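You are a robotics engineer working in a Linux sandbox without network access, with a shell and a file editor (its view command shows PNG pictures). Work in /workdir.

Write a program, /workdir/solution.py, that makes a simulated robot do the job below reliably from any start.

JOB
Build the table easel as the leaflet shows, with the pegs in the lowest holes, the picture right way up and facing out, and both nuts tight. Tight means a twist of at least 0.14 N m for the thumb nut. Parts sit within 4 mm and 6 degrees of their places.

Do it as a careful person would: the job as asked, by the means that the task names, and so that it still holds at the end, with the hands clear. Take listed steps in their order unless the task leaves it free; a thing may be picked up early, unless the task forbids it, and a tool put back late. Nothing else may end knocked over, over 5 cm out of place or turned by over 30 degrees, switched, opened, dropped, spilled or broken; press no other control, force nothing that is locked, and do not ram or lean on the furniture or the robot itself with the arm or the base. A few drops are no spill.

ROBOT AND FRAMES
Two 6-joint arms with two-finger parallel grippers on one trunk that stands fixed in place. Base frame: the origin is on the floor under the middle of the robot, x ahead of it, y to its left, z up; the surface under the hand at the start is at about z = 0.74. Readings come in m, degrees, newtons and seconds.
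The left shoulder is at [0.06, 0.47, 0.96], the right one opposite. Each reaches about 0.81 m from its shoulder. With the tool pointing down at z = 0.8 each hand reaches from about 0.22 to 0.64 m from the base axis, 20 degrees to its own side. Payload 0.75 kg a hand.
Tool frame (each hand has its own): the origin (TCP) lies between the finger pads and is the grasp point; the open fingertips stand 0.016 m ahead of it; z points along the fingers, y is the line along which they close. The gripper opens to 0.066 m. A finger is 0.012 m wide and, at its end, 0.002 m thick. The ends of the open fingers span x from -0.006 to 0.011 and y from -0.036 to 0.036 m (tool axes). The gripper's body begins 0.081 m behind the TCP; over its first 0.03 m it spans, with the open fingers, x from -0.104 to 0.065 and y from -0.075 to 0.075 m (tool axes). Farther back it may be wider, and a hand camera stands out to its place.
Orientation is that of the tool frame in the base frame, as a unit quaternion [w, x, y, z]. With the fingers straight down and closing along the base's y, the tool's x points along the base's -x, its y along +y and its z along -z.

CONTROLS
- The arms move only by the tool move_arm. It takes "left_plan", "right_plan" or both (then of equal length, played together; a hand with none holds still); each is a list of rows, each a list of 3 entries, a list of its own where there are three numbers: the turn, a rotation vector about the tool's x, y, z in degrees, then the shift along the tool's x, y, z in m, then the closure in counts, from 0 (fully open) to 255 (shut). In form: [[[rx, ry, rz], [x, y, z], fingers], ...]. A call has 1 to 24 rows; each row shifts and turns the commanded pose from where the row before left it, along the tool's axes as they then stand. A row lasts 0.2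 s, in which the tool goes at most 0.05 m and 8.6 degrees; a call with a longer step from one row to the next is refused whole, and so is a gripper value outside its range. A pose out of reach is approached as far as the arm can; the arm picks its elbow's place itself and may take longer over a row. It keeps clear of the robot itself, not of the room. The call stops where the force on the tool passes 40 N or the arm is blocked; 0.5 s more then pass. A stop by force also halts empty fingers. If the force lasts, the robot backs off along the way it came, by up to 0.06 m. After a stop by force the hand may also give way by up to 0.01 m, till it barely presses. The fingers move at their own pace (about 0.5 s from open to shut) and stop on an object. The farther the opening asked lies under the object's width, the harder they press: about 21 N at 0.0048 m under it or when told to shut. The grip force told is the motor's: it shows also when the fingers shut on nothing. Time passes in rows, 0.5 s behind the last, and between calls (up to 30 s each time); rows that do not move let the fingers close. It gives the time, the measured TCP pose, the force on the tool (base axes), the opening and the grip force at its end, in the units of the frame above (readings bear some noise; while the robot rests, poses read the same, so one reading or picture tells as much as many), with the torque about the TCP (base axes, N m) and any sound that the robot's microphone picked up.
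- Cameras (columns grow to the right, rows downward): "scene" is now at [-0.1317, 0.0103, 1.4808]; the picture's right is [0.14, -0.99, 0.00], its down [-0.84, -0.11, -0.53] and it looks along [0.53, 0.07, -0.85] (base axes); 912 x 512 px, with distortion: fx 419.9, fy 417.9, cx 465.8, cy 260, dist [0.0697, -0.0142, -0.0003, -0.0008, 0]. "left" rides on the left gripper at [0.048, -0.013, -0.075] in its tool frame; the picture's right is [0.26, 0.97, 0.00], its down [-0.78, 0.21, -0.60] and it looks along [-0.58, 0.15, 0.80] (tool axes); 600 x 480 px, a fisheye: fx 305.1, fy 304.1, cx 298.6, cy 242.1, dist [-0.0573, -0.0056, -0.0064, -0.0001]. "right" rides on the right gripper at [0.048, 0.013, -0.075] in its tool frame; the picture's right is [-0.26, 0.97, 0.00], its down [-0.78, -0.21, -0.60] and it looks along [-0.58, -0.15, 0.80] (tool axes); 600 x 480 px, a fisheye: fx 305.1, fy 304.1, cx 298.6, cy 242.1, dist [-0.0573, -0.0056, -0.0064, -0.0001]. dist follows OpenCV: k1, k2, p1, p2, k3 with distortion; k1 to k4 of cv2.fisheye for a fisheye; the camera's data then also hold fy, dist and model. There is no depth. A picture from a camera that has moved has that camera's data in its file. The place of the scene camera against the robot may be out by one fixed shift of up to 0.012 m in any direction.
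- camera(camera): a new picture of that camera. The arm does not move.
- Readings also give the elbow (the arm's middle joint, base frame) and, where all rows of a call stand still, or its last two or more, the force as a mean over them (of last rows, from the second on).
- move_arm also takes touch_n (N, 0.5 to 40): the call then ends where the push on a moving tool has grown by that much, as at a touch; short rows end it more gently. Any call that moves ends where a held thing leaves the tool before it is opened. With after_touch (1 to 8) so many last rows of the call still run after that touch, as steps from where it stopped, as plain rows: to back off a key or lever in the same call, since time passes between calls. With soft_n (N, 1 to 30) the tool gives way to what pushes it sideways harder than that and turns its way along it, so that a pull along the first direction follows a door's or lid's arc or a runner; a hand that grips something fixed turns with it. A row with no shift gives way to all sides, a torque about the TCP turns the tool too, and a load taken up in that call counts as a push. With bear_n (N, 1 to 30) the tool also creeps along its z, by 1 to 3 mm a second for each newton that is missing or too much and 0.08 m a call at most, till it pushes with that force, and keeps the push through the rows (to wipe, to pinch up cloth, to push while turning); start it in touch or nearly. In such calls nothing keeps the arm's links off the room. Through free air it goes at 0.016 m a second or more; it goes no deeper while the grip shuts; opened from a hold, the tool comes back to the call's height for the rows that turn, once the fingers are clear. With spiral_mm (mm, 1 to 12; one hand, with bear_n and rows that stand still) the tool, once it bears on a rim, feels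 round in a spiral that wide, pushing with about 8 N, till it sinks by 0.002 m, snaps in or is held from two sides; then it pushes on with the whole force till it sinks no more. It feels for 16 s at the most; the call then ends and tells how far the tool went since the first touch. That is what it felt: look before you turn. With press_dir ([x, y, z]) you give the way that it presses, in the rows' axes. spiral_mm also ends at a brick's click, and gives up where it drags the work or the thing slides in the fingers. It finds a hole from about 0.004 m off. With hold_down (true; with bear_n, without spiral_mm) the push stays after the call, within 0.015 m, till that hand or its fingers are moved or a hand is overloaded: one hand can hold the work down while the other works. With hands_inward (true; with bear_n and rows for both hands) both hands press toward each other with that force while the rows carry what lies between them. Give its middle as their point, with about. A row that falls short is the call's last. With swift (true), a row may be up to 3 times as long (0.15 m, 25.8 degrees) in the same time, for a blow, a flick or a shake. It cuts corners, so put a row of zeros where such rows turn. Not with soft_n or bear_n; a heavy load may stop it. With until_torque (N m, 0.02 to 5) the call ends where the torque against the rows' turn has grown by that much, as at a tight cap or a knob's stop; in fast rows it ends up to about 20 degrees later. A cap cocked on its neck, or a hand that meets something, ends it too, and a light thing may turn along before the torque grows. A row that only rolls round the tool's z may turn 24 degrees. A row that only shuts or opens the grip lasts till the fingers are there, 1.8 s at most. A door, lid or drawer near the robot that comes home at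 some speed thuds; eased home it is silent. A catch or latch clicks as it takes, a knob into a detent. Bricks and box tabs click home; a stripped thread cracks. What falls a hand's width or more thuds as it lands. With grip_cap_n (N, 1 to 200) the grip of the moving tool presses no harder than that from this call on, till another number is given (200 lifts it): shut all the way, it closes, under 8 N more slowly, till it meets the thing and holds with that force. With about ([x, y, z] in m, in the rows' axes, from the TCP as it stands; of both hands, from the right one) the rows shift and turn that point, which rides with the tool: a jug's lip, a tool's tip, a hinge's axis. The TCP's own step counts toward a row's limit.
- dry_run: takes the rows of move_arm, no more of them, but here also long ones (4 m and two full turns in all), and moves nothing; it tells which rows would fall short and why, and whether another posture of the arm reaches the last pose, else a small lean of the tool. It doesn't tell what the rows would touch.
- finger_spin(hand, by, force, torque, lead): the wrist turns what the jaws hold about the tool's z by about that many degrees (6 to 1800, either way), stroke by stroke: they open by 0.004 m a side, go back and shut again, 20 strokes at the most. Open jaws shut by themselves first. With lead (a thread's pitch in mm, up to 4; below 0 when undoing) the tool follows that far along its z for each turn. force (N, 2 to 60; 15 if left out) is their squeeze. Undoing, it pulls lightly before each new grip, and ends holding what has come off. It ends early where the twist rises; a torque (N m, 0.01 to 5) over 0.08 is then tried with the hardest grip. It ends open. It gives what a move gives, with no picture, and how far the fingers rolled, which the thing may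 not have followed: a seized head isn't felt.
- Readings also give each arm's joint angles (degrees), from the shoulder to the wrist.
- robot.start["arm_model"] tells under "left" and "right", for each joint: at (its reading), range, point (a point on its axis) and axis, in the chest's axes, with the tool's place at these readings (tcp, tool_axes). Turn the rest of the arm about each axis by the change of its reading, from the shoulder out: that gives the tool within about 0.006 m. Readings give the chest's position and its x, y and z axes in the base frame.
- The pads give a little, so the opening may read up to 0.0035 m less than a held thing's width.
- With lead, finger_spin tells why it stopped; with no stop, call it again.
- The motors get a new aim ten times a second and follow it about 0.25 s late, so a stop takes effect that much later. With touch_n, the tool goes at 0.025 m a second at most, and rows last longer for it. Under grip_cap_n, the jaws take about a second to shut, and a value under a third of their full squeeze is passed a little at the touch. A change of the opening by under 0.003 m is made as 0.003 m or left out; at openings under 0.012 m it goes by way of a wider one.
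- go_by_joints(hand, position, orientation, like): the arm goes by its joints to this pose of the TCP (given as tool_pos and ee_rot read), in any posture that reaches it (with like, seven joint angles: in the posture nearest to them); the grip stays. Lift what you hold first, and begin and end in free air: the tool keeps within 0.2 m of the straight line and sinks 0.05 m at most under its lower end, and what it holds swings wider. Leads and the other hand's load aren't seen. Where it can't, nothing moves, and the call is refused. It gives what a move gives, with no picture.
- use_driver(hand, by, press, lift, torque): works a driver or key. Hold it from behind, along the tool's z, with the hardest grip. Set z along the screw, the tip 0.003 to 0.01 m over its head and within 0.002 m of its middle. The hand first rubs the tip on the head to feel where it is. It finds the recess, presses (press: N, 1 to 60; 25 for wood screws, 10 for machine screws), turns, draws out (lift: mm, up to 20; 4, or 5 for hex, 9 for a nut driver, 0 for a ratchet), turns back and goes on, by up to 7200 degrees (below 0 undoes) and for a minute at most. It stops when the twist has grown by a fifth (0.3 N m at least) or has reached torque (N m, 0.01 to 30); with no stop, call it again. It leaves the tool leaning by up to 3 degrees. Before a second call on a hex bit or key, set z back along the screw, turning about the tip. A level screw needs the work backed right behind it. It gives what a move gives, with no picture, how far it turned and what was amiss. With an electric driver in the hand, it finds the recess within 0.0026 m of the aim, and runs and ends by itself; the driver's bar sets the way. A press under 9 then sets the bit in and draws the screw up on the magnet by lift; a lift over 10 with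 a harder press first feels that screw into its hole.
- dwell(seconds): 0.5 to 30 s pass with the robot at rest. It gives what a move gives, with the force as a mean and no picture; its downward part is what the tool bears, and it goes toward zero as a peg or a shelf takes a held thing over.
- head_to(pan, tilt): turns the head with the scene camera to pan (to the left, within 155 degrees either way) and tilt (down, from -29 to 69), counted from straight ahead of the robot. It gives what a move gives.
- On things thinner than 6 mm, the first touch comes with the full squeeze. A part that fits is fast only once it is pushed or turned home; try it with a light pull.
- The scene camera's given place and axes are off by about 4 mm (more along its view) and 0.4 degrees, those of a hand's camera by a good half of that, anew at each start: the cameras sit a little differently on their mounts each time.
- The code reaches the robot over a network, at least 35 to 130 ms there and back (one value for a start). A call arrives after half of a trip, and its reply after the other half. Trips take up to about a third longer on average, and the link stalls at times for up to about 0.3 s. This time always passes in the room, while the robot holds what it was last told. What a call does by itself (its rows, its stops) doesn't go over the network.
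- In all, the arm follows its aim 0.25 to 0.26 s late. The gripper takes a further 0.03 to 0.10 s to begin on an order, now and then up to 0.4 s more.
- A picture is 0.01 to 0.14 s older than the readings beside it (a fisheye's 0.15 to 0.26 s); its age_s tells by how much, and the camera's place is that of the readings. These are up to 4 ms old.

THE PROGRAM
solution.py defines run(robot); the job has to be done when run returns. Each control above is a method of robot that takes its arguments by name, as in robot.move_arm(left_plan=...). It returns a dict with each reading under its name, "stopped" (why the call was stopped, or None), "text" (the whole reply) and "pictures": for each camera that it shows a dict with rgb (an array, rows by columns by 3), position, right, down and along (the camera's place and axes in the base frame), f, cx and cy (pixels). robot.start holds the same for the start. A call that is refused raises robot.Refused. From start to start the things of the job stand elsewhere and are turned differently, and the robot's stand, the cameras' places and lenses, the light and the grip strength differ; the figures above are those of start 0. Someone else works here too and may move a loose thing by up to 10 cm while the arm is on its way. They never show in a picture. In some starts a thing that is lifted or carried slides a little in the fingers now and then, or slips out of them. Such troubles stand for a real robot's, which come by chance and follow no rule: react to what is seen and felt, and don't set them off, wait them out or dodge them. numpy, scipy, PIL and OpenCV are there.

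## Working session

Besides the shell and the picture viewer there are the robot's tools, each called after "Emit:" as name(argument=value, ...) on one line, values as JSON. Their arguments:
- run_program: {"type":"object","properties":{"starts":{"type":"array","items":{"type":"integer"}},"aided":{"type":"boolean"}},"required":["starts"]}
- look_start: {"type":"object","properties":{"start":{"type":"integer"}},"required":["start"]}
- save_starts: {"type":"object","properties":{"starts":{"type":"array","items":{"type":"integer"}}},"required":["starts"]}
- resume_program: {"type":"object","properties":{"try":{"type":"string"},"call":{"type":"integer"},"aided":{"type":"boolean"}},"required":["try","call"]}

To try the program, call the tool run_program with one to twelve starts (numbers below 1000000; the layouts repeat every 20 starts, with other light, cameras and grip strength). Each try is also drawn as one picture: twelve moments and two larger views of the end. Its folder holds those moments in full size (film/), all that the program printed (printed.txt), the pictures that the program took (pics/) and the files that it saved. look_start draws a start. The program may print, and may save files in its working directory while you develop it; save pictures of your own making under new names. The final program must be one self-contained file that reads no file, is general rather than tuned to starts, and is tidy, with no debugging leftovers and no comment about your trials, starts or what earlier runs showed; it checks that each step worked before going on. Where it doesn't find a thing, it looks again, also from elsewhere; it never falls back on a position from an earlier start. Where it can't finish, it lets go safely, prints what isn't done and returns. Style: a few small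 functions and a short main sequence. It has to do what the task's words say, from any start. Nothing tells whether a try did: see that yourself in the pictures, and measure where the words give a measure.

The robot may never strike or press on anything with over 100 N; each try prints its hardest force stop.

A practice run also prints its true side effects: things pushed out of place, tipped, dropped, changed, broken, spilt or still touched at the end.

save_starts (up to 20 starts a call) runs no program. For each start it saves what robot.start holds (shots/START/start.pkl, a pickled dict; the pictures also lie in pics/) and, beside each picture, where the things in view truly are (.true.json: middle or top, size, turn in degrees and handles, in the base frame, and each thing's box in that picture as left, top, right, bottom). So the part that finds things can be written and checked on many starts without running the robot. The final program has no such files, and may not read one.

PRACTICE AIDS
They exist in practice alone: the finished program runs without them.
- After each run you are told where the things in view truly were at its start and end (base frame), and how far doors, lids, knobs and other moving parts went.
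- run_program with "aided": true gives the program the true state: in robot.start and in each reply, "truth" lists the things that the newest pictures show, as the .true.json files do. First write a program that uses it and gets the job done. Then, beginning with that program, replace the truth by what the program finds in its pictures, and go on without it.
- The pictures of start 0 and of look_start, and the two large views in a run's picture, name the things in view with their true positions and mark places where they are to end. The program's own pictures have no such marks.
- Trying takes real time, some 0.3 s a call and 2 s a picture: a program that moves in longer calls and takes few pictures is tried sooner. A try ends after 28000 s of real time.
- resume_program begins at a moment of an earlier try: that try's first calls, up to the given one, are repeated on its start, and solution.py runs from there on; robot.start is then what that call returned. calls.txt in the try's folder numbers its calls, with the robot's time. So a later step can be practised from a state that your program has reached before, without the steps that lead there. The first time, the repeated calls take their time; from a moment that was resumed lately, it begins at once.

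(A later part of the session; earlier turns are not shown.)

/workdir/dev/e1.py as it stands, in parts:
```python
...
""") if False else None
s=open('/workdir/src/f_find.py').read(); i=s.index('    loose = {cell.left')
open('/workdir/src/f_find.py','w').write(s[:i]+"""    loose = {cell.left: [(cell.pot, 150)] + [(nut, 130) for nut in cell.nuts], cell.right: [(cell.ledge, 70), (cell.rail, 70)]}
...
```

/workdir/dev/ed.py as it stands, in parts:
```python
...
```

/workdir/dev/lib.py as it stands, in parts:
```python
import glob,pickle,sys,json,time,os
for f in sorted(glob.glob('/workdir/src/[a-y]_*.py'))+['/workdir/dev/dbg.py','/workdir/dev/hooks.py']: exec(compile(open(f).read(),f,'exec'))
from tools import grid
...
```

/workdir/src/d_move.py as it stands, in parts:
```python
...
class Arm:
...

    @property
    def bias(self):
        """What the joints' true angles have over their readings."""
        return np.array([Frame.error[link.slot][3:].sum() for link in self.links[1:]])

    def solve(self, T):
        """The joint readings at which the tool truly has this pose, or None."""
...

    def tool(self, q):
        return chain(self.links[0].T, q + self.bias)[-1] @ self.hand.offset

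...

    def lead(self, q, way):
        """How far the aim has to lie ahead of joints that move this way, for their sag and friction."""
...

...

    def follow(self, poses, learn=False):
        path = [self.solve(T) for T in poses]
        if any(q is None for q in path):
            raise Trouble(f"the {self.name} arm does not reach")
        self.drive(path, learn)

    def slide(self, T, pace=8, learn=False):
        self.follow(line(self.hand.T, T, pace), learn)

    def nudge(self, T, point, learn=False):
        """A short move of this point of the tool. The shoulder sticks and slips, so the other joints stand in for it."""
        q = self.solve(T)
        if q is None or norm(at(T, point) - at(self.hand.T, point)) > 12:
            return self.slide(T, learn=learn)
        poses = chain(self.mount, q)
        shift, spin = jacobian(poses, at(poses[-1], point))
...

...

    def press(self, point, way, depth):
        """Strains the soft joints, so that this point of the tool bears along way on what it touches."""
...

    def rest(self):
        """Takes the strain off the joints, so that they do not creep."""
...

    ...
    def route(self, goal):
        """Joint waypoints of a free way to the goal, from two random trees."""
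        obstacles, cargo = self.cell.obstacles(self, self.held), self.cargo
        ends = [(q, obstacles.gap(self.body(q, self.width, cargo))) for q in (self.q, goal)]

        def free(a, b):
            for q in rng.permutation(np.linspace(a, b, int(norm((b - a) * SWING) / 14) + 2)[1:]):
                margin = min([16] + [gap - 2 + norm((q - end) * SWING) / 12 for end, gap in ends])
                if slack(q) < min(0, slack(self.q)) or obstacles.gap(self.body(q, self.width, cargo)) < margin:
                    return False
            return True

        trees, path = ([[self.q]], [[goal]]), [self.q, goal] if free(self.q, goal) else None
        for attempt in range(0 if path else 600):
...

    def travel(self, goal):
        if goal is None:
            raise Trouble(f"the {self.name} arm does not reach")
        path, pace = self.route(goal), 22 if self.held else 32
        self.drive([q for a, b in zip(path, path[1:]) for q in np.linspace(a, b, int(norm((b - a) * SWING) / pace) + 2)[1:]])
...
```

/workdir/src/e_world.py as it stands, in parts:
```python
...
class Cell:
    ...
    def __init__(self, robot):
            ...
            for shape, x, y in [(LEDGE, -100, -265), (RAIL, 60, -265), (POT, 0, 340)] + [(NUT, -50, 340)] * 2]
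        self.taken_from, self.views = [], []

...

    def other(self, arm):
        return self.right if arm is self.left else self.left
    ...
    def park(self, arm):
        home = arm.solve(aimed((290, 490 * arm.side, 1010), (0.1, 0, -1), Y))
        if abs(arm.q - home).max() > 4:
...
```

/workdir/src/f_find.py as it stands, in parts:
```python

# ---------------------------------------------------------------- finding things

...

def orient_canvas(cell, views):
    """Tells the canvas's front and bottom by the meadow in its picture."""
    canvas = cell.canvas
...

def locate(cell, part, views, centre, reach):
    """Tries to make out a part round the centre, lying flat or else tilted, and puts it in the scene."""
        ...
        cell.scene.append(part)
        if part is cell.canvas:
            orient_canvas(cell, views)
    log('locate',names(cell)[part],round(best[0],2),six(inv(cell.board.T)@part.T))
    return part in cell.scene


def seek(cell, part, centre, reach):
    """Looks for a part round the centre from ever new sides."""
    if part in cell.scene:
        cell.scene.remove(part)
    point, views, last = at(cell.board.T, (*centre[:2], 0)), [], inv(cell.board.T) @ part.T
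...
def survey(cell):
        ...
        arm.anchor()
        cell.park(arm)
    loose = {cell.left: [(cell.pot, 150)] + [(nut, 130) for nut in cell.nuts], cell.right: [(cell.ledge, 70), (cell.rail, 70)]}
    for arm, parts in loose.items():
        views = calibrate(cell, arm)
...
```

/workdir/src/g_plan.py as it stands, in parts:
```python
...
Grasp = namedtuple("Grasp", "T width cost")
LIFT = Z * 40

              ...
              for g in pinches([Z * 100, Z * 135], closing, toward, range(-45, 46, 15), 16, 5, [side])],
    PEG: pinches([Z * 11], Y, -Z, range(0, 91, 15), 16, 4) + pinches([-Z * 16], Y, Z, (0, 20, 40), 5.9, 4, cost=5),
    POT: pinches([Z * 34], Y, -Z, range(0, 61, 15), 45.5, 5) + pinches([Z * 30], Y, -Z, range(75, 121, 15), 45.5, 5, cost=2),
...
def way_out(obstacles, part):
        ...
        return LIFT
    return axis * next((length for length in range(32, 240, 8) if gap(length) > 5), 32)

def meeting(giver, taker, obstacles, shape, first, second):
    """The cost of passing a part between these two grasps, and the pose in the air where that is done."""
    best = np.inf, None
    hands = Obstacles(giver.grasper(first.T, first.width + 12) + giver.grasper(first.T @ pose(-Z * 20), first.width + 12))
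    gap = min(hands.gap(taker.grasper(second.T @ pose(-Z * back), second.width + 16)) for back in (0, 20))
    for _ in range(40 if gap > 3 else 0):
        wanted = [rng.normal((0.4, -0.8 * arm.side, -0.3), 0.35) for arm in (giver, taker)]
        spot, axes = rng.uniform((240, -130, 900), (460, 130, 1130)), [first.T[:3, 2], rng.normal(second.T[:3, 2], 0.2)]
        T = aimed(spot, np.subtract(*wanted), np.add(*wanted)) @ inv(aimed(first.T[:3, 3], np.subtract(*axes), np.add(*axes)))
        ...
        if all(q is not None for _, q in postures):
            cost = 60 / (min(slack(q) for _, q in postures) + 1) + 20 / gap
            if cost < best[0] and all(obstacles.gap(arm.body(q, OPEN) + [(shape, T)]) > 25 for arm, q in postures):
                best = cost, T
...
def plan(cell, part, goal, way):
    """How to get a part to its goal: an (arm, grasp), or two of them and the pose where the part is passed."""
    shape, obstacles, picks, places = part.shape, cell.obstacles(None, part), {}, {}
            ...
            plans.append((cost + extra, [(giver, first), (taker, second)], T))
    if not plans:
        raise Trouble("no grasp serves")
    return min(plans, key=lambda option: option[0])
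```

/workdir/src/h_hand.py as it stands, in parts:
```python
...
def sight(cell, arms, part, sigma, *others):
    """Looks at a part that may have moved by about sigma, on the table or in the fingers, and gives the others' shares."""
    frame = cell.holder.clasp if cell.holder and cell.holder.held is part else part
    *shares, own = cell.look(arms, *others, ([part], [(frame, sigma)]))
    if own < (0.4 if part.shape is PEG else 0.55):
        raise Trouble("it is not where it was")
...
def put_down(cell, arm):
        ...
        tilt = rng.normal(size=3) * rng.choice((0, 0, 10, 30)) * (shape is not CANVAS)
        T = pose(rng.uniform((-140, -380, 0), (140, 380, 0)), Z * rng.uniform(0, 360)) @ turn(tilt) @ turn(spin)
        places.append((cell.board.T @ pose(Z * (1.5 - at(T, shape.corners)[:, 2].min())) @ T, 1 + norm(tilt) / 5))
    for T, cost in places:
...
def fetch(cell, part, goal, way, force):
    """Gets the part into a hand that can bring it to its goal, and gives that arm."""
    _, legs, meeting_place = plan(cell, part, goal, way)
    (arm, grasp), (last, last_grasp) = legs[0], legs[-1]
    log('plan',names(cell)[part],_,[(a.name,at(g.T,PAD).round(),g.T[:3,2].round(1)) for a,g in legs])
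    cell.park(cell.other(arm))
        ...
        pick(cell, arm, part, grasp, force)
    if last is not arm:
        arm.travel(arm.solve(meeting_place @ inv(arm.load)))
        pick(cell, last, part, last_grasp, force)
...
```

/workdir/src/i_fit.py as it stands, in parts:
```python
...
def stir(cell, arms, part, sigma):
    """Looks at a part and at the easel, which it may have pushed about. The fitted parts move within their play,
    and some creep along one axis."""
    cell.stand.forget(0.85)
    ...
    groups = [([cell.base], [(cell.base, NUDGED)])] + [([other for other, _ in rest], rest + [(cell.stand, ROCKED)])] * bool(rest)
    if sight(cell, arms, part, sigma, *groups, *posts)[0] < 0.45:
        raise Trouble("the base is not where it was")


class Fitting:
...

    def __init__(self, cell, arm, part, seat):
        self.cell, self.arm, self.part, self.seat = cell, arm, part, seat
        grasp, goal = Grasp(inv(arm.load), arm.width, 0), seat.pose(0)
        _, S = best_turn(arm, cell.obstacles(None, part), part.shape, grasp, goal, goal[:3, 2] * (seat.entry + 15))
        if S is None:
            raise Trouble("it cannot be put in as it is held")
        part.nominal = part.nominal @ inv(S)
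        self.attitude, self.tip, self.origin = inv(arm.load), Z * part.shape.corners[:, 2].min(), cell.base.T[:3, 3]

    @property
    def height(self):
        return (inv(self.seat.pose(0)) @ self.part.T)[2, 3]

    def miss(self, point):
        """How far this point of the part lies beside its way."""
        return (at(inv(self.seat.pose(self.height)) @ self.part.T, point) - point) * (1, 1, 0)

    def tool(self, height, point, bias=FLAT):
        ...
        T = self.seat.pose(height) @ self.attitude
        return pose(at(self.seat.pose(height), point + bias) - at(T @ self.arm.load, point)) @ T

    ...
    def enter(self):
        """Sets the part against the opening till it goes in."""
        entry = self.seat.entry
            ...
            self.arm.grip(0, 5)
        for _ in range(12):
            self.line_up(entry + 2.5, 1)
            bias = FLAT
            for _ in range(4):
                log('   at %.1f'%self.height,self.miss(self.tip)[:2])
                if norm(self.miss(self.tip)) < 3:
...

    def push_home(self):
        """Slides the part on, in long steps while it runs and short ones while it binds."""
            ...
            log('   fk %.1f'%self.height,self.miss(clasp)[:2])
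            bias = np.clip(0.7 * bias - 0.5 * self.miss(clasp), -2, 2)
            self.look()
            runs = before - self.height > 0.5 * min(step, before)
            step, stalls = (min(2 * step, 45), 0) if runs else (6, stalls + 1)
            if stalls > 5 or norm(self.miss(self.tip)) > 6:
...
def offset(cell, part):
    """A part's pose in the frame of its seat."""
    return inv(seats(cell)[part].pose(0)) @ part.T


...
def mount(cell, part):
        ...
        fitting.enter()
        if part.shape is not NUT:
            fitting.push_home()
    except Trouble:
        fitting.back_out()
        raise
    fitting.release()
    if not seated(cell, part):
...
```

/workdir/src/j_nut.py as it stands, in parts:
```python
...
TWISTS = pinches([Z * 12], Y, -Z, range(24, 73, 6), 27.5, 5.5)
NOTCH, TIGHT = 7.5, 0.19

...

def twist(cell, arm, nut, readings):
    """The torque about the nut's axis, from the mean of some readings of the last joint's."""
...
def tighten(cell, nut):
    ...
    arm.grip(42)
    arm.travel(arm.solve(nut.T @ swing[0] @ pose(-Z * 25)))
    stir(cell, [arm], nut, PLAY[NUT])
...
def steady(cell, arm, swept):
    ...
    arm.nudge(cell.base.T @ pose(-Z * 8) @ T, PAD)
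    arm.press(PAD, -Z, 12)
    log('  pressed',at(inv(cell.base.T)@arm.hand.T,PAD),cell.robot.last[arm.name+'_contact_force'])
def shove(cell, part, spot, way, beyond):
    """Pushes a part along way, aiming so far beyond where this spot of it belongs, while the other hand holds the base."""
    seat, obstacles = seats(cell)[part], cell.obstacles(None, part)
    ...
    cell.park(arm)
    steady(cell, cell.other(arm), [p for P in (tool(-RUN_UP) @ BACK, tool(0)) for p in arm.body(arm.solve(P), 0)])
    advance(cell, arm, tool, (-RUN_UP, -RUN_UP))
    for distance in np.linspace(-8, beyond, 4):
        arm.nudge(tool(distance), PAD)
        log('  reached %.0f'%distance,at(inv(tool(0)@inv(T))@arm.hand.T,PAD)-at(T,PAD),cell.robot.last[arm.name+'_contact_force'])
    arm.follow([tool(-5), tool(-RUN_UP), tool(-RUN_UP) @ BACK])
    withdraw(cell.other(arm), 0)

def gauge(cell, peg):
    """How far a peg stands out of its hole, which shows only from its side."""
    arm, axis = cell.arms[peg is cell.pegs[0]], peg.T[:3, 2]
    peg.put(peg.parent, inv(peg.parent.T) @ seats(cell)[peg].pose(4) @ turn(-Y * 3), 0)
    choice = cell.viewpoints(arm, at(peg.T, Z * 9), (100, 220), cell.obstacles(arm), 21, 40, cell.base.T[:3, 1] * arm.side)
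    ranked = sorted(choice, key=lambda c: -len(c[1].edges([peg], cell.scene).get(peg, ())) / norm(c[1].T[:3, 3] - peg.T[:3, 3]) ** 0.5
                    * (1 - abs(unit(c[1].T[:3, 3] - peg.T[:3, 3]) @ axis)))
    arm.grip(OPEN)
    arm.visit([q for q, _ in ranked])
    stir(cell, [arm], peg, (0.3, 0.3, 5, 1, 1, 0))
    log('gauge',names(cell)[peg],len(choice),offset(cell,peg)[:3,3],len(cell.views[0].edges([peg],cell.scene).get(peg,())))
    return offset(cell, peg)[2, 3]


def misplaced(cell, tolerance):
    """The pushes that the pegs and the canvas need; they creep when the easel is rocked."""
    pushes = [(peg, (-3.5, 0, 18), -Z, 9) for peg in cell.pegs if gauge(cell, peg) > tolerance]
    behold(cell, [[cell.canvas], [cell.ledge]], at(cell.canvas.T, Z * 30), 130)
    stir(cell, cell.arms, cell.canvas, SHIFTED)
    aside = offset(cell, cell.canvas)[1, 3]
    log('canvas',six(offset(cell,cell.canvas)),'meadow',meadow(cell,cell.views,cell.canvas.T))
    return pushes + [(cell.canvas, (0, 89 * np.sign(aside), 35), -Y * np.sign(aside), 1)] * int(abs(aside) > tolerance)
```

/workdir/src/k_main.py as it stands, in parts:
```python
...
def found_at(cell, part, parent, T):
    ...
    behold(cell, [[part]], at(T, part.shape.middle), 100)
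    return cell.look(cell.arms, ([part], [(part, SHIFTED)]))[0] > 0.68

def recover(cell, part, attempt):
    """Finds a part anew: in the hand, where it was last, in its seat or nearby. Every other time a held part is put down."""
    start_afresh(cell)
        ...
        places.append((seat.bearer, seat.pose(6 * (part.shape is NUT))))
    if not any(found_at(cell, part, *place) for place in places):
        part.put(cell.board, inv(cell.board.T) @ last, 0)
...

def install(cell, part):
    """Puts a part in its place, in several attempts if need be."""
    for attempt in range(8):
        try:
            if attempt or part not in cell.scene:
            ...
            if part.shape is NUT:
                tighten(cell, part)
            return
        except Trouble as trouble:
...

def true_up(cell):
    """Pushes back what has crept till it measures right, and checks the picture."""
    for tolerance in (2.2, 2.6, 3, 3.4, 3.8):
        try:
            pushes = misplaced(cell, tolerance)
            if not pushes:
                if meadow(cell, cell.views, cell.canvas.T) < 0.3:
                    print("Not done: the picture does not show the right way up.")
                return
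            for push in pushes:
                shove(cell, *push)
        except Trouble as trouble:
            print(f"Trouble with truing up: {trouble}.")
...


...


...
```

```bash
cd /workdir; cp -r src src_ctx9; cd dev; cat > e10.py <<'E'
from ed import *
# --- moves
redo('d','    def press(self','    def rest(self','''    def press(self, T, way, depth):
        """Aims at a pose with the soft joints strained, so that the fingertips bear along way on what they touch."""
        q = self.posture(T)
        poses = chain(self.mount, q)
        J = jacobian(poses, at(poses[-1], PAD))[0]
        self.drive([q + J.T @ way * depth / norm(J.T @ way) ** 2])

''')
sub('d','''    def tool(self, q):''','''    def posture(self, T):
        q = self.solve(T)
        if q is None:
            raise Trouble(f"the {self.name} arm does not reach")
        return q

    def tool(self, q):''')
redo('d','    def follow(self','    def slide(self','''    def follow(self, poses, learn=False):
        self.drive([self.posture(T) for T in poses], learn)

''')
sub('d','''        q = self.solve(T)
        if q is None or norm(at(T, point) - at(self.hand.T, point)) > 12:
            return self.slide(T, learn=learn)
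''','''        q = self.posture(T)
        if norm(at(T, point) - at(self.hand.T, point)) > 12:
            return self.slide(T, learn=learn)
''')
sub('d','''        """Joint waypoints of a free way to the goal, from two random trees."""
''','''        """Joint waypoints of a free way to the goal, from two random trees. A held part stays over the table."""
''')
sub('d','''        def free(a, b):
''','''        def inset(q):
            return at(self.tool(q) @ cargo[0][1], cargo[0][0].middle)[0] - self.cell.brink if cargo else 0

        def free(a, b):
''')
sub('d','''                if slack(q) < min(0, slack(self.q)) or obstacles.gap(self.body(q, self.width, cargo)) < margin:
''','''                if slack(q) < least_slack or inset(q) < least_inset or obstacles.gap(self.body(q, self.width, cargo)) < margin:
''')
sub('d','''        trees, path = (''','''        least_slack, least_inset = min(0, slack(self.q)), min(0, inset(self.q), inset(goal)) - 25
        trees, path = (''')
sub('d','''        if goal is None:
            raise Trouble(f"the {self.name} arm does not reach")
        path, pace''','''        path, pace''')
sub('e','''    def other(self, arm):''','''    @property
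    def brink(self):
        """The least x at which a thing that falls stays on the table."""
        return self.board.T[0, 3] - 120

    def other(self, arm):''')
sub('e','''        home = arm.solve(aimed(''','''        home = arm.posture(aimed(''')
sub('e','self.taken_from, self.views = [], []','self.homes, self.taken_from, self.views = {}, [], []')
import re,glob
for f in glob.glob('/workdir/src/[a-y]_*.py'):
    s=open(f).read(); open(f,'w').write(s.replace('arm.travel(arm.solve(','arm.travel(arm.posture('))
# --- finding
redo('f','def locate(','def seek(','''def dark(views, point):
    """Whether the point looks black in one of the pictures."""
    pixels = [view.project(point).clip(0, view.size - 1).astype(int) for view in views]
    return any(view.image[v, u].mean() < 0.3 * view.image.mean() for view, (u, v) in zip(views, pixels))


def locate(cell, part, views, centre, reach):
    """Tries to make out a part round the centre, lying flat or else tilted, and puts it in the scene."""
    shape, tried, best = part.shape, [], (0.58 if part.shape.black else 0.66, None, None)
    obstacles, board = cell.obstacles(None, cell.board), Obstacles([(BOARD, cell.board.T)])
    tilt = 14 if shape in (POT, NUT, PEG) else 3
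    for T in guesses(cell, shape, views, centre, reach):
        if len(tried) == 8:
            break
        if shape.black and not dark(views, at(cell.board.T @ T, Z * 9)):
            continue
        alike = any(norm(at(T, shape.corners) - at(old, shape.corners), axis=1).max() < 12 for old in tried)
        taken = any(norm(at(other.T, other.shape.middle) - at(cell.board.T @ T, shape.middle)) < 18 for other in cell.scene[1:])
        if not alike and not taken and obstacles.gap([(shape, cell.board.T @ pose(Z * 4) @ T)]) > -5:
            tried.append(T)
            for sigma, doubt in (((4, 4, 0.5, 0.5, 0.5, 3), 0), ((4, 4, 4, tilt, tilt, 3), 0.06)):
                part.lay(cell.board, T, sigma)
                share, count = fit(views, [part], cell.scene + [part])[part]
                score = share * count / (count + 25) - doubt + 0.1 * min(0, board.gap([(shape, part.T)]) + 2)
                if score > best[0]:
                    best = score, inv(cell.board.T) @ part.T, np.minimum(sigma, (1.5,) * 3 + (3, 3, 1))
    if best[1] is not None:
        part.lay(cell.board, *best[1:])
        fit(views, [part], cell.scene + [part])
        cell.scene.append(part)
        if part is cell.canvas:
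            orient_canvas(cell, views)
    log('locate',names(cell)[part],round(best[0],2),six(inv(cell.board.T)@part.T))
    return part in cell.scene


''')
sub('f','''    orient_canvas(cell, views)
''','''    orient_canvas(cell, views)
''')
s=open('/workdir/src/f_find.py').read()
assert s.endswith('        cell.park(arm)\n    orient_canvas(cell, views)\n')
open('/workdir/src/f_find.py','w').write(s+'    cell.homes = {part: inv(cell.board.T) @ part.T for part in cell.scene}\n')
# --- planning
sub('g','PEG: pinches([Z * 11], Y, -Z, range(0, 91, 15), 16, 4)','PEG: pinches([Z * 11], Y, -Z, np.arange(0, 91, 7.5), 16, 4)')
sub('g','if gap(length) > 5), 32)','if gap(length) > 5 or part.shape is PEG), 32)')
sub('g','range(40 if gap > 3 else 0)','range(40 if gap > 7 else 0)')
sub('g','rng.uniform((240, -130, 900), (460, 130, 1130))','rng.uniform((max(240, brink), -130, 880), (470, 130, 1130))')
sub('g','''    best = np.inf, None
    hands =''','''    best, brink = (np.inf, None), giver.cell.brink
    hands =''')
sub('g','''            cost = 60 / (min(slack(q) for _, q in postures) + 1) + 20 / gap
''','''            x, _, z = at(T, shape.middle)
            cost = 60 / (min(slack(q) for _, q in postures) + 1) + 20 / gap + max(0, brink - x) / 10 + (z - 900) / 100
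''')
sub('g','''    if not plans:
        raise Trouble("no grasp serves")
''','''    if not holder:
        plans += [(HOPELESS + grasp.cost + 5 * rng.random(), [(arm, grasp)], None) for (arm, _), grasp in picks.items()]
    if not plans:
        raise Trouble("no grasp serves")
''')
sub('g','LIFT = Z * 40','LIFT, HOPELESS = Z * 40, 1000')
sub('g','''    """How to get a part to its goal: an (arm, grasp), or two of them and the pose where the part is passed."""''',
'''    """How to get a part to its goal: the cost, an (arm, grasp) or two of them, and the pose where the part is passed.
    A hopeless plan only picks the part up."""''')
# --- handling
sub('h','''        T = pose(rng.uniform((-140, -380, 0), (140, 380, 0)), Z * rng.uniform(0, 360)) @ turn(tilt) @ turn(spin)
''','''        T = pose(rng.uniform((-130, -370, 0), (130, 370, 0)), Z * rng.uniform(0, 360)) @ turn(tilt) @ turn(spin) @ rng.choice(ALIKE[shape])
''')
sub('h','''    _, legs, meeting_place = plan(''','''    cost, legs, meeting_place = plan(''')
sub('h',"names(cell)[part],_,[","names(cell)[part],round(cost,1),[")
sub('h','''    if last is not arm:
''','''    if cost > HOPELESS:
        cell.taken_from = []
        raise Trouble("it has to be laid elsewhere first")
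    if last is not arm:
''')
# --- fitting
sub('i','''    if sight(cell, arms, part, sigma, *groups, *posts)[0] < 0.45:
        raise Trouble("the base is not where it was")
''','''    shares = sight(cell, arms, part, sigma, *groups, *posts)
    if shares[0] < 0.45:
        raise Trouble("the base is not where it was")
    return shares[-1]
''')
sub('i','''    and some creep along one axis."""''','''    and some creep along one axis. Gives the part's matched share."""''')
sub('h','''    *shares, own = cell.look(arms, *others, ([part], [(frame, sigma)]))
    if own < (''','''    shares = cell.look(arms, *others, ([part], [(frame, sigma)]))
    if shares[-1] < (''')
sub('h',"on the table or in the fingers, and gives the others' shares.","on the table or in the fingers. Gives the shares, its own last.")
redo('i','    def __init__(self, cell, arm, part, seat):','    @property','''    def __init__(self, cell, arm, part, seat):
        self.cell, self.arm, self.part, self.seat = cell, arm, part, seat
        self.tip, self.aside, self.origin = Z * part.shape.corners[:, 2].min(), FLAT, cell.base.T[:3, 3]
        goal, obstacles = seat.pose(0), cell.obstacles(None, part)
        for angle in (0, 3, -3):
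            grasp = Grasp(inv(arm.pivoted(angle)), arm.width, 0)
            _, S = best_turn(arm, obstacles, part.shape, grasp, goal, goal[:3, 2] * (seat.entry + 15))
            if S is not None:
                part.nominal, self.attitude = part.nominal @ inv(S), S @ grasp.T
                return
        raise Trouble("it cannot be put in as it is held")

''')
redo('d','    @property\n    def cargo','    def lead(','''    def pivoted(self, angle):
        """The same after the part has pivoted between the pads."""
        return self.clasp.nominal @ turn(Y * angle) @ inv(self.clasp.nominal) @ self.load

    @property
    def cargo(self):
        """The room that the held part takes up."""
        return [(self.held.shape, self.pivoted(angle)) for angle in (-7, 7) if self.held]

''')
sub('i','''point) - point) * (1, 1, 0)''','''point) - point - self.aside) * (1, 1, 0)''')
sub('i','''at(self.seat.pose(height), point + bias)''','''at(self.seat.pose(height), point + self.aside + bias)''')
sub('i','''        """Sets the part against the opening till it goes in."""''','''        """Sets the part against the opening till it goes in, later also a little aside of where that seems to be."""''')
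sub('i','''        for _ in range(12):
            self.line_up(entry + 2.5, 1)
            bias = FLAT
            for _ in range(4):
''','''        for attempt in range(14):
            self.aside, bias = at(turn(Z * 137.5 * attempt), X * (0.7 + 0.07 * attempt) * (attempt > 1)), FLAT
            self.line_up(entry + 2.5, 1)
            for _ in range(3):
''')
sub('i','''    def push_home(self):''','''    def lean(self):
        """Sets the canvas's foot forward, where its weight keeps the ledge from rattling the pegs loose."""
        upright, self.aside = self.seat.pose, FLAT
        self.seat = self.seat._replace(pose=lambda height: upright(height) @ pose(-X * 4, Y * 2.6))
        self.arm.settle(self.tool(4, self.tip), at(self.arm.load, self.tip), 0.7)
        self.look()
        self.arm.settle(self.tool(3, self.tip), at(self.arm.load, self.tip), 0.7)

    def follow_hole(self):
        """Lets a peg pivot in the fingers so that its tip stays in the hole."""
        clasp = self.arm.clasp
        lever = np.cross(clasp.T[:3, 1], at(self.part.T, self.tip) - clasp.T[:3, 3]) * RAD
        Frame.error[clasp.slot][4] -= self.seat.pose(0)[:3, :3] @ self.miss(self.tip) @ lever / (lever @ lever)

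    def push_home(self):''')
sub('i','''            bias = np.clip(0.7 * bias - 0.5 * self.miss(clasp), -2, 2)
''','''            bias = np.clip(0.7 * bias - 0.5 * self.miss(clasp), -2, 2)
            if self.part.shape is PEG:
                self.follow_hole()
''')
sub('i','''        if part.shape is not NUT:
            fitting.push_home()
    except Trouble:
        fitting.back_out()
        raise
''','''        if part is cell.canvas:
            fitting.lean()
        if part.shape is not NUT:
            fitting.push_home()
    except Trouble as trouble:
        log('in mount:',trouble,'h %.1f'%fitting.height)
        if fitting.height > 3 or norm(fitting.miss(FLAT)) > 3 or arm.width < EMPTY:
            fitting.back_out()
            raise
''')
sub('i','''    """A part's pose in the frame of its seat."""
    return inv(seats(cell)[part].pose(0)) @ part.T
''','''    """The pose of a part's middle in the frame of its place."""
    middle = pose(part.shape.middle * (part is cell.canvas))
    return inv(seats(cell)[part].pose(0) @ middle) @ part.T @ middle
''')
sub('i','The pose of a part\'s middle in the frame of its place.','A part\'s pose in the frame of its seat. The canvas leans, so it is measured at its middle.')
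# --- tightening
sub('j','NOTCH, TIGHT = 7.5, 0.19','NOTCH, TIGHT = 7.5, 0.2')
redo('j','def twist(','# ------','''def twist(cell, arm, nut):
    """The torque about the nut's axis, from the mean of some readings of the last joint's."""
    axis, torque = chain(arm.mount, arm.q)[-1][:3, 2], np.array(arm.torque)
    for _ in range(3):
        cell.note(cell.robot.dwell(seconds=0.5))
        torque += arm.torque
    return torque @ axis / 4 / (nut.T[:3, 2] @ axis)


def stroke(cell, arm, nut, swing, hard):
    """Turns the nut, bearing down a little, till the swing ends or the nut resists. Gives how surely it resisted early on:
    2 if its corners forced the jaws open or the easel turned with it, 1 if the wrist lagged under the twist."""
    regrip(cell, arm, nut, swing, 200 if hard else 8)
    poses = [nut.T @ pose(-Z * min(1, k / 2)) @ T for k, T in enumerate(swing)][1:]
    pace, narrowest = 2 if hard else 7, arm.width
    for first in range(0, len(poses), pace):
        stretch = poses[first:first + pace]
        arm.follow(stretch)
        lag, narrowest = spin_of(inv(arm.hand.T) @ stretch[-1])[2], min(narrowest, arm.width)
        astray = norm(np.cross(at(arm.hand.T, PAD) - at(stretch[-1], PAD), nut.T[:3, 2])) > 3.3
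        felt = twist(cell, arm, nut) if hard and lag > 0.7 else 0
        resistance = 2 if arm.width > narrowest + 0.6 or (astray and lag > 0.5) else int(felt > TIGHT)
        log('  felt %.2f'%felt,'w %.1f'%arm.width,'lag %.2f'%lag,'d %.1f'%norm(np.cross(at(arm.hand.T,PAD)-at(stretch[-1],PAD),nut.T[:3,2])),'r',resistance)
        if resistance or astray:
            break
    log('stroke',hard,'deg',NOTCH*min(first+pace,len(poses)),resistance)
    arm.rest()
    arm.grip(42)
    return resistance * (first * NOTCH < 60)


def tighten(cell, nut):
    """Runs a nut down with a light grip, then goes on with the hardest till it resists fresh grips again and again."""
    arm, swing = widest_swing(cell, nut)
    sweep, sureness = NOTCH * (len(swing) - 1), 0
    log('swing',arm.name,sweep,'lean %.0f'%(np.arccos(-swing[0][2,2])/RAD))
    cell.park(cell.other(arm))
    arm.grip(42)
    arm.travel(arm.posture(nut.T @ swing[0] @ pose(-Z * 25)))
    stir(cell, [arm], nut, PLAY[NUT])
    arm.settle(nut.T @ swing[0], PAD, 2)
    for _ in range(int(480 * offset(cell, nut)[2, 3] / sweep)):
        if offset(cell, nut)[2, 3] > 1.3:
            stroke(cell, arm, nut, swing, False)
    snap(cell,'seated',(swing,))
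    for _ in range(int(1200 / sweep) + 8):
        resistance = stroke(cell, arm, nut, swing, True)
        sureness = sureness + resistance if resistance else 0
        if sureness >= 3 and offset(cell, nut)[2, 3] < 2:
            return withdraw(arm, 0)
    raise Trouble("it does not get tight")


''')
sub('j','arm.press(PAD, -Z, 12)','arm.press(arm.hand.T, -Z, 12)')
sub('j','''    """Pushes a part along way, aiming so far beyond where this spot of it belongs, while the other hand holds the base."""''',
'''    """Pushes a part along way, ever harder, till so far beyond where this spot of it belongs. The other hand holds the base."""''')
sub('j','''for p in arm.body(arm.solve(P), 0)])''','''for p in arm.body(arm.posture(P), 0)])''')
redo('j','    for distance in np.linspace(-8','    arm.follow([tool(-5)','''    reached, depth, miss = -RUN_UP, 0, FLAT
    while reached < beyond and depth < 16 and norm(np.cross(miss, way)) < 6:
        arm.press(tool(min(reached + 4, beyond + 1.5)), seat.pose(0)[:3, :3] @ way, depth)
        miss = at(inv(seat.pose(0)) @ arm.hand.T, PAD) - at(T, PAD)
        reached, depth = miss @ way, depth + 2 * (miss @ way < reached + 1)
        log('  reached %.1f depth %d'%(reached,depth),miss,cell.robot.last[arm.name+'_contact_force'])
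''')
sub('j','arm.follow([tool(-5), tool(-RUN_UP), tool(-RUN_UP) @ BACK])','arm.follow([tool(max(min(reached, 0) - 5, -RUN_UP)), tool(-RUN_UP), tool(-RUN_UP) @ BACK])')
redo('j','def gauge(','def misplaced(','''def gauge(cell, peg):
    """How far a peg stands out of its hole, which shows only from its side. Unseen, it counts as far out."""
    arm, axis = cell.arms[peg is cell.pegs[0]], peg.T[:3, 2]
    arm.grip(OPEN)
    for height in (4, 1, 10):
        guess = inv(peg.parent.T) @ seats(cell)[peg].pose(height) @ turn(-Y * 3)
        peg.put(peg.parent, guess, 0)
        choice = cell.viewpoints(arm, at(peg.T, Z * 9), (100, 220), cell.obstacles(arm), 21, 40, cell.base.T[:3, 1] * arm.side)
        ranked = sorted(choice, key=lambda c: -len(c[1].edges([peg], cell.scene).get(peg, ())) / norm(c[1].T[:3, 3] - peg.T[:3, 3]) ** 0.5
                        * (1 - abs(unit(c[1].T[:3, 3] - peg.T[:3, 3]) @ axis)))
        arm.visit([q for q, _ in ranked])
        with suppress(Trouble):
            share = stir(cell, [arm], peg, (0.3, 0.3, 5, 0.5, 0.5, 0))
            x, y, out = offset(cell, peg)[:3, 3]
            log('gauge',names(cell)[peg],len(choice),offset(cell,peg)[:3,3],len(cell.views[0].edges([peg],cell.scene).get(peg,())))
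            if share > 0.65 and np.hypot(x, y) < 3.5 and out > -2:
                return out
    peg.put(peg.parent, guess, 0)
    return height


''')
sub('j','(peg, (-3.5, 0, 18), -Z, 9)','(peg, (-2.5, 0, 18), -Z, 1.5)')
sub('j','-Y * np.sign(aside), 1)]','-Y * np.sign(aside), -1)]')
# --- main
sub('k','''[(part, SHIFTED)]))[0] > 0.68''','''[(part, SHIFTED)]))[0] > (0.6 if part.shape.black else 0.68)''')
sub('k','where it was last, in its seat or nearby.','where it was last, in its seat, where it lay at first or nearby.\n   ')
sub('k','''    if not any(found_at''','''    if part in cell.homes and norm((inv(cell.board.T @ cell.homes[part]) @ last)[:3, 3]) < 60:
        places.append((cell.board, cell.board.T @ cell.homes[part]))
    if not any(found_at''')
sub('k','''                tighten(cell, part)
            return''','''                tighten(cell, part)
            return''')
redo('k','def true_up(','def finish(','''def true_up(cell):
    """Pushes back what has crept till it measures right."""
    for tolerance in (2.4, 2.7, 3, 3.4, 3.8):
        try:
            pushes = misplaced(cell, tolerance)
            if not pushes:
                return
            for push in pushes:
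                shove(cell, *push)
        except Trouble as trouble:
            print(f"Trouble with truing up: {trouble}.")
            log('TROUBLE',trouble); snap(cell,'trouble')
            start_afresh(cell)


''')
sub('k','''            print(f"Not done: {NAMES[part.shape]} is not in its place.")
''','''            print(f"Not done: {NAMES[part.shape]} is not in its place.")
    if meadow(cell, cell.views, cell.canvas.T) < 0.3:
        print("Not done: the picture does not show the right way up.")
''')
sub('k','''            install(cell, part)
        true_up(cell)
''','''            install(cell, part)
            if part.shape is NUT:
                true_up(cell)
''')
E
python e10.py && cat > s5.py <<'E'
import resource,os
def steps(c):
    if not STATE: survey(c); snap(c,'survey')
    try:
        for part in list(seats(c))[:LAST]:
            log('=====',names(c)[part],time.ctime(),'cpu %.0f'%time.process_time(),'rss %.0f'%(resource.getrusage(0).ru_maxrss/1e3))
            if not (STATE and part.shape is not NUT and seated(c,part)): install(c,part)
            if part.shape is NUT:
                log('===== true',time.ctime()); snap(c,'tight')
                true_up(c)
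    except Trouble as trouble: print('Not done:',trouble); log('GAVE UP',trouble)
    finish(c)
    for p in seats(c): log('  end',names(c)[p],six(offset(c,p)))
    c.robot.camera(camera='scene')
    log('done',time.ctime())
LAST=11
E
grep -n "travel(" ../src/*.py; sed -n '/^def recover/,/^def install/p' ../src/k_main.py
```

```text
../src/d_move.py:243:    def travel(self, goal):
../src/d_move.py:252:                return self.travel(goal)
../src/e_world.py:94:            arm.travel(home)
../src/h_hand.py:40:    arm.travel(arm.posture(part.T @ grasp.T @ pose(back)))
../src/h_hand.py:84:    arm.travel(arm.posture(pose(LIFT) @ T @ inv(load)))
../src/h_hand.py:106:        arm.travel(arm.posture(meeting_place @ inv(arm.load)))
../src/i_fit.py:76:        arm.travel(max((q for q in postures if q is not None and slack(q) > 1), default=postures[0],
../src/j_nut.py:77:    arm.travel(arm.posture(nut.T @ swing[0] @ pose(-Z * 25)))
../src/j_nut.py:120:    arm.travel(arm.posture(tool(-RUN_UP) @ BACK))
def recover(cell, part, attempt):
    """Finds a part anew: in the hand, where it was last, in its seat, where it lay at first or nearby.
    Every other time a held part is put down."""
    start_afresh(cell)
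    last, seat, arm = part.T, seats(cell)[part], cell.holder
    if arm:
        behold(cell, [[part]], at(last, part.shape.middle), 100)
        sight(cell, cell.arms, part, SLID)
        cell.park(cell.other(arm))
        if attempt % 2:
            return
        put_down(cell, arm)
        last = part.T
    places = [(part.parent, last)] * (part in cell.scene)
    if norm(offset(cell, part)[:2, 3]) < 12:
        places.append((seat.bearer, seat.pose(6 * (part.shape is NUT))))
    if part in cell.homes and norm((inv(cell.board.T @ cell.homes[part]) @ last)[:3, 3]) < 60:
        places.append((cell.board, cell.board.T @ cell.homes[part]))
    if not any(found_at(cell, part, *place) for place in places):
        part.put(cell.board, inv(cell.board.T) @ last, 0)
        seek(cell, part, at(inv(cell.board.T) @ last, part.shape.middle) + rng.normal(size=3) * 15 * (attempt - 1), 140)


def install(cell, part):
```

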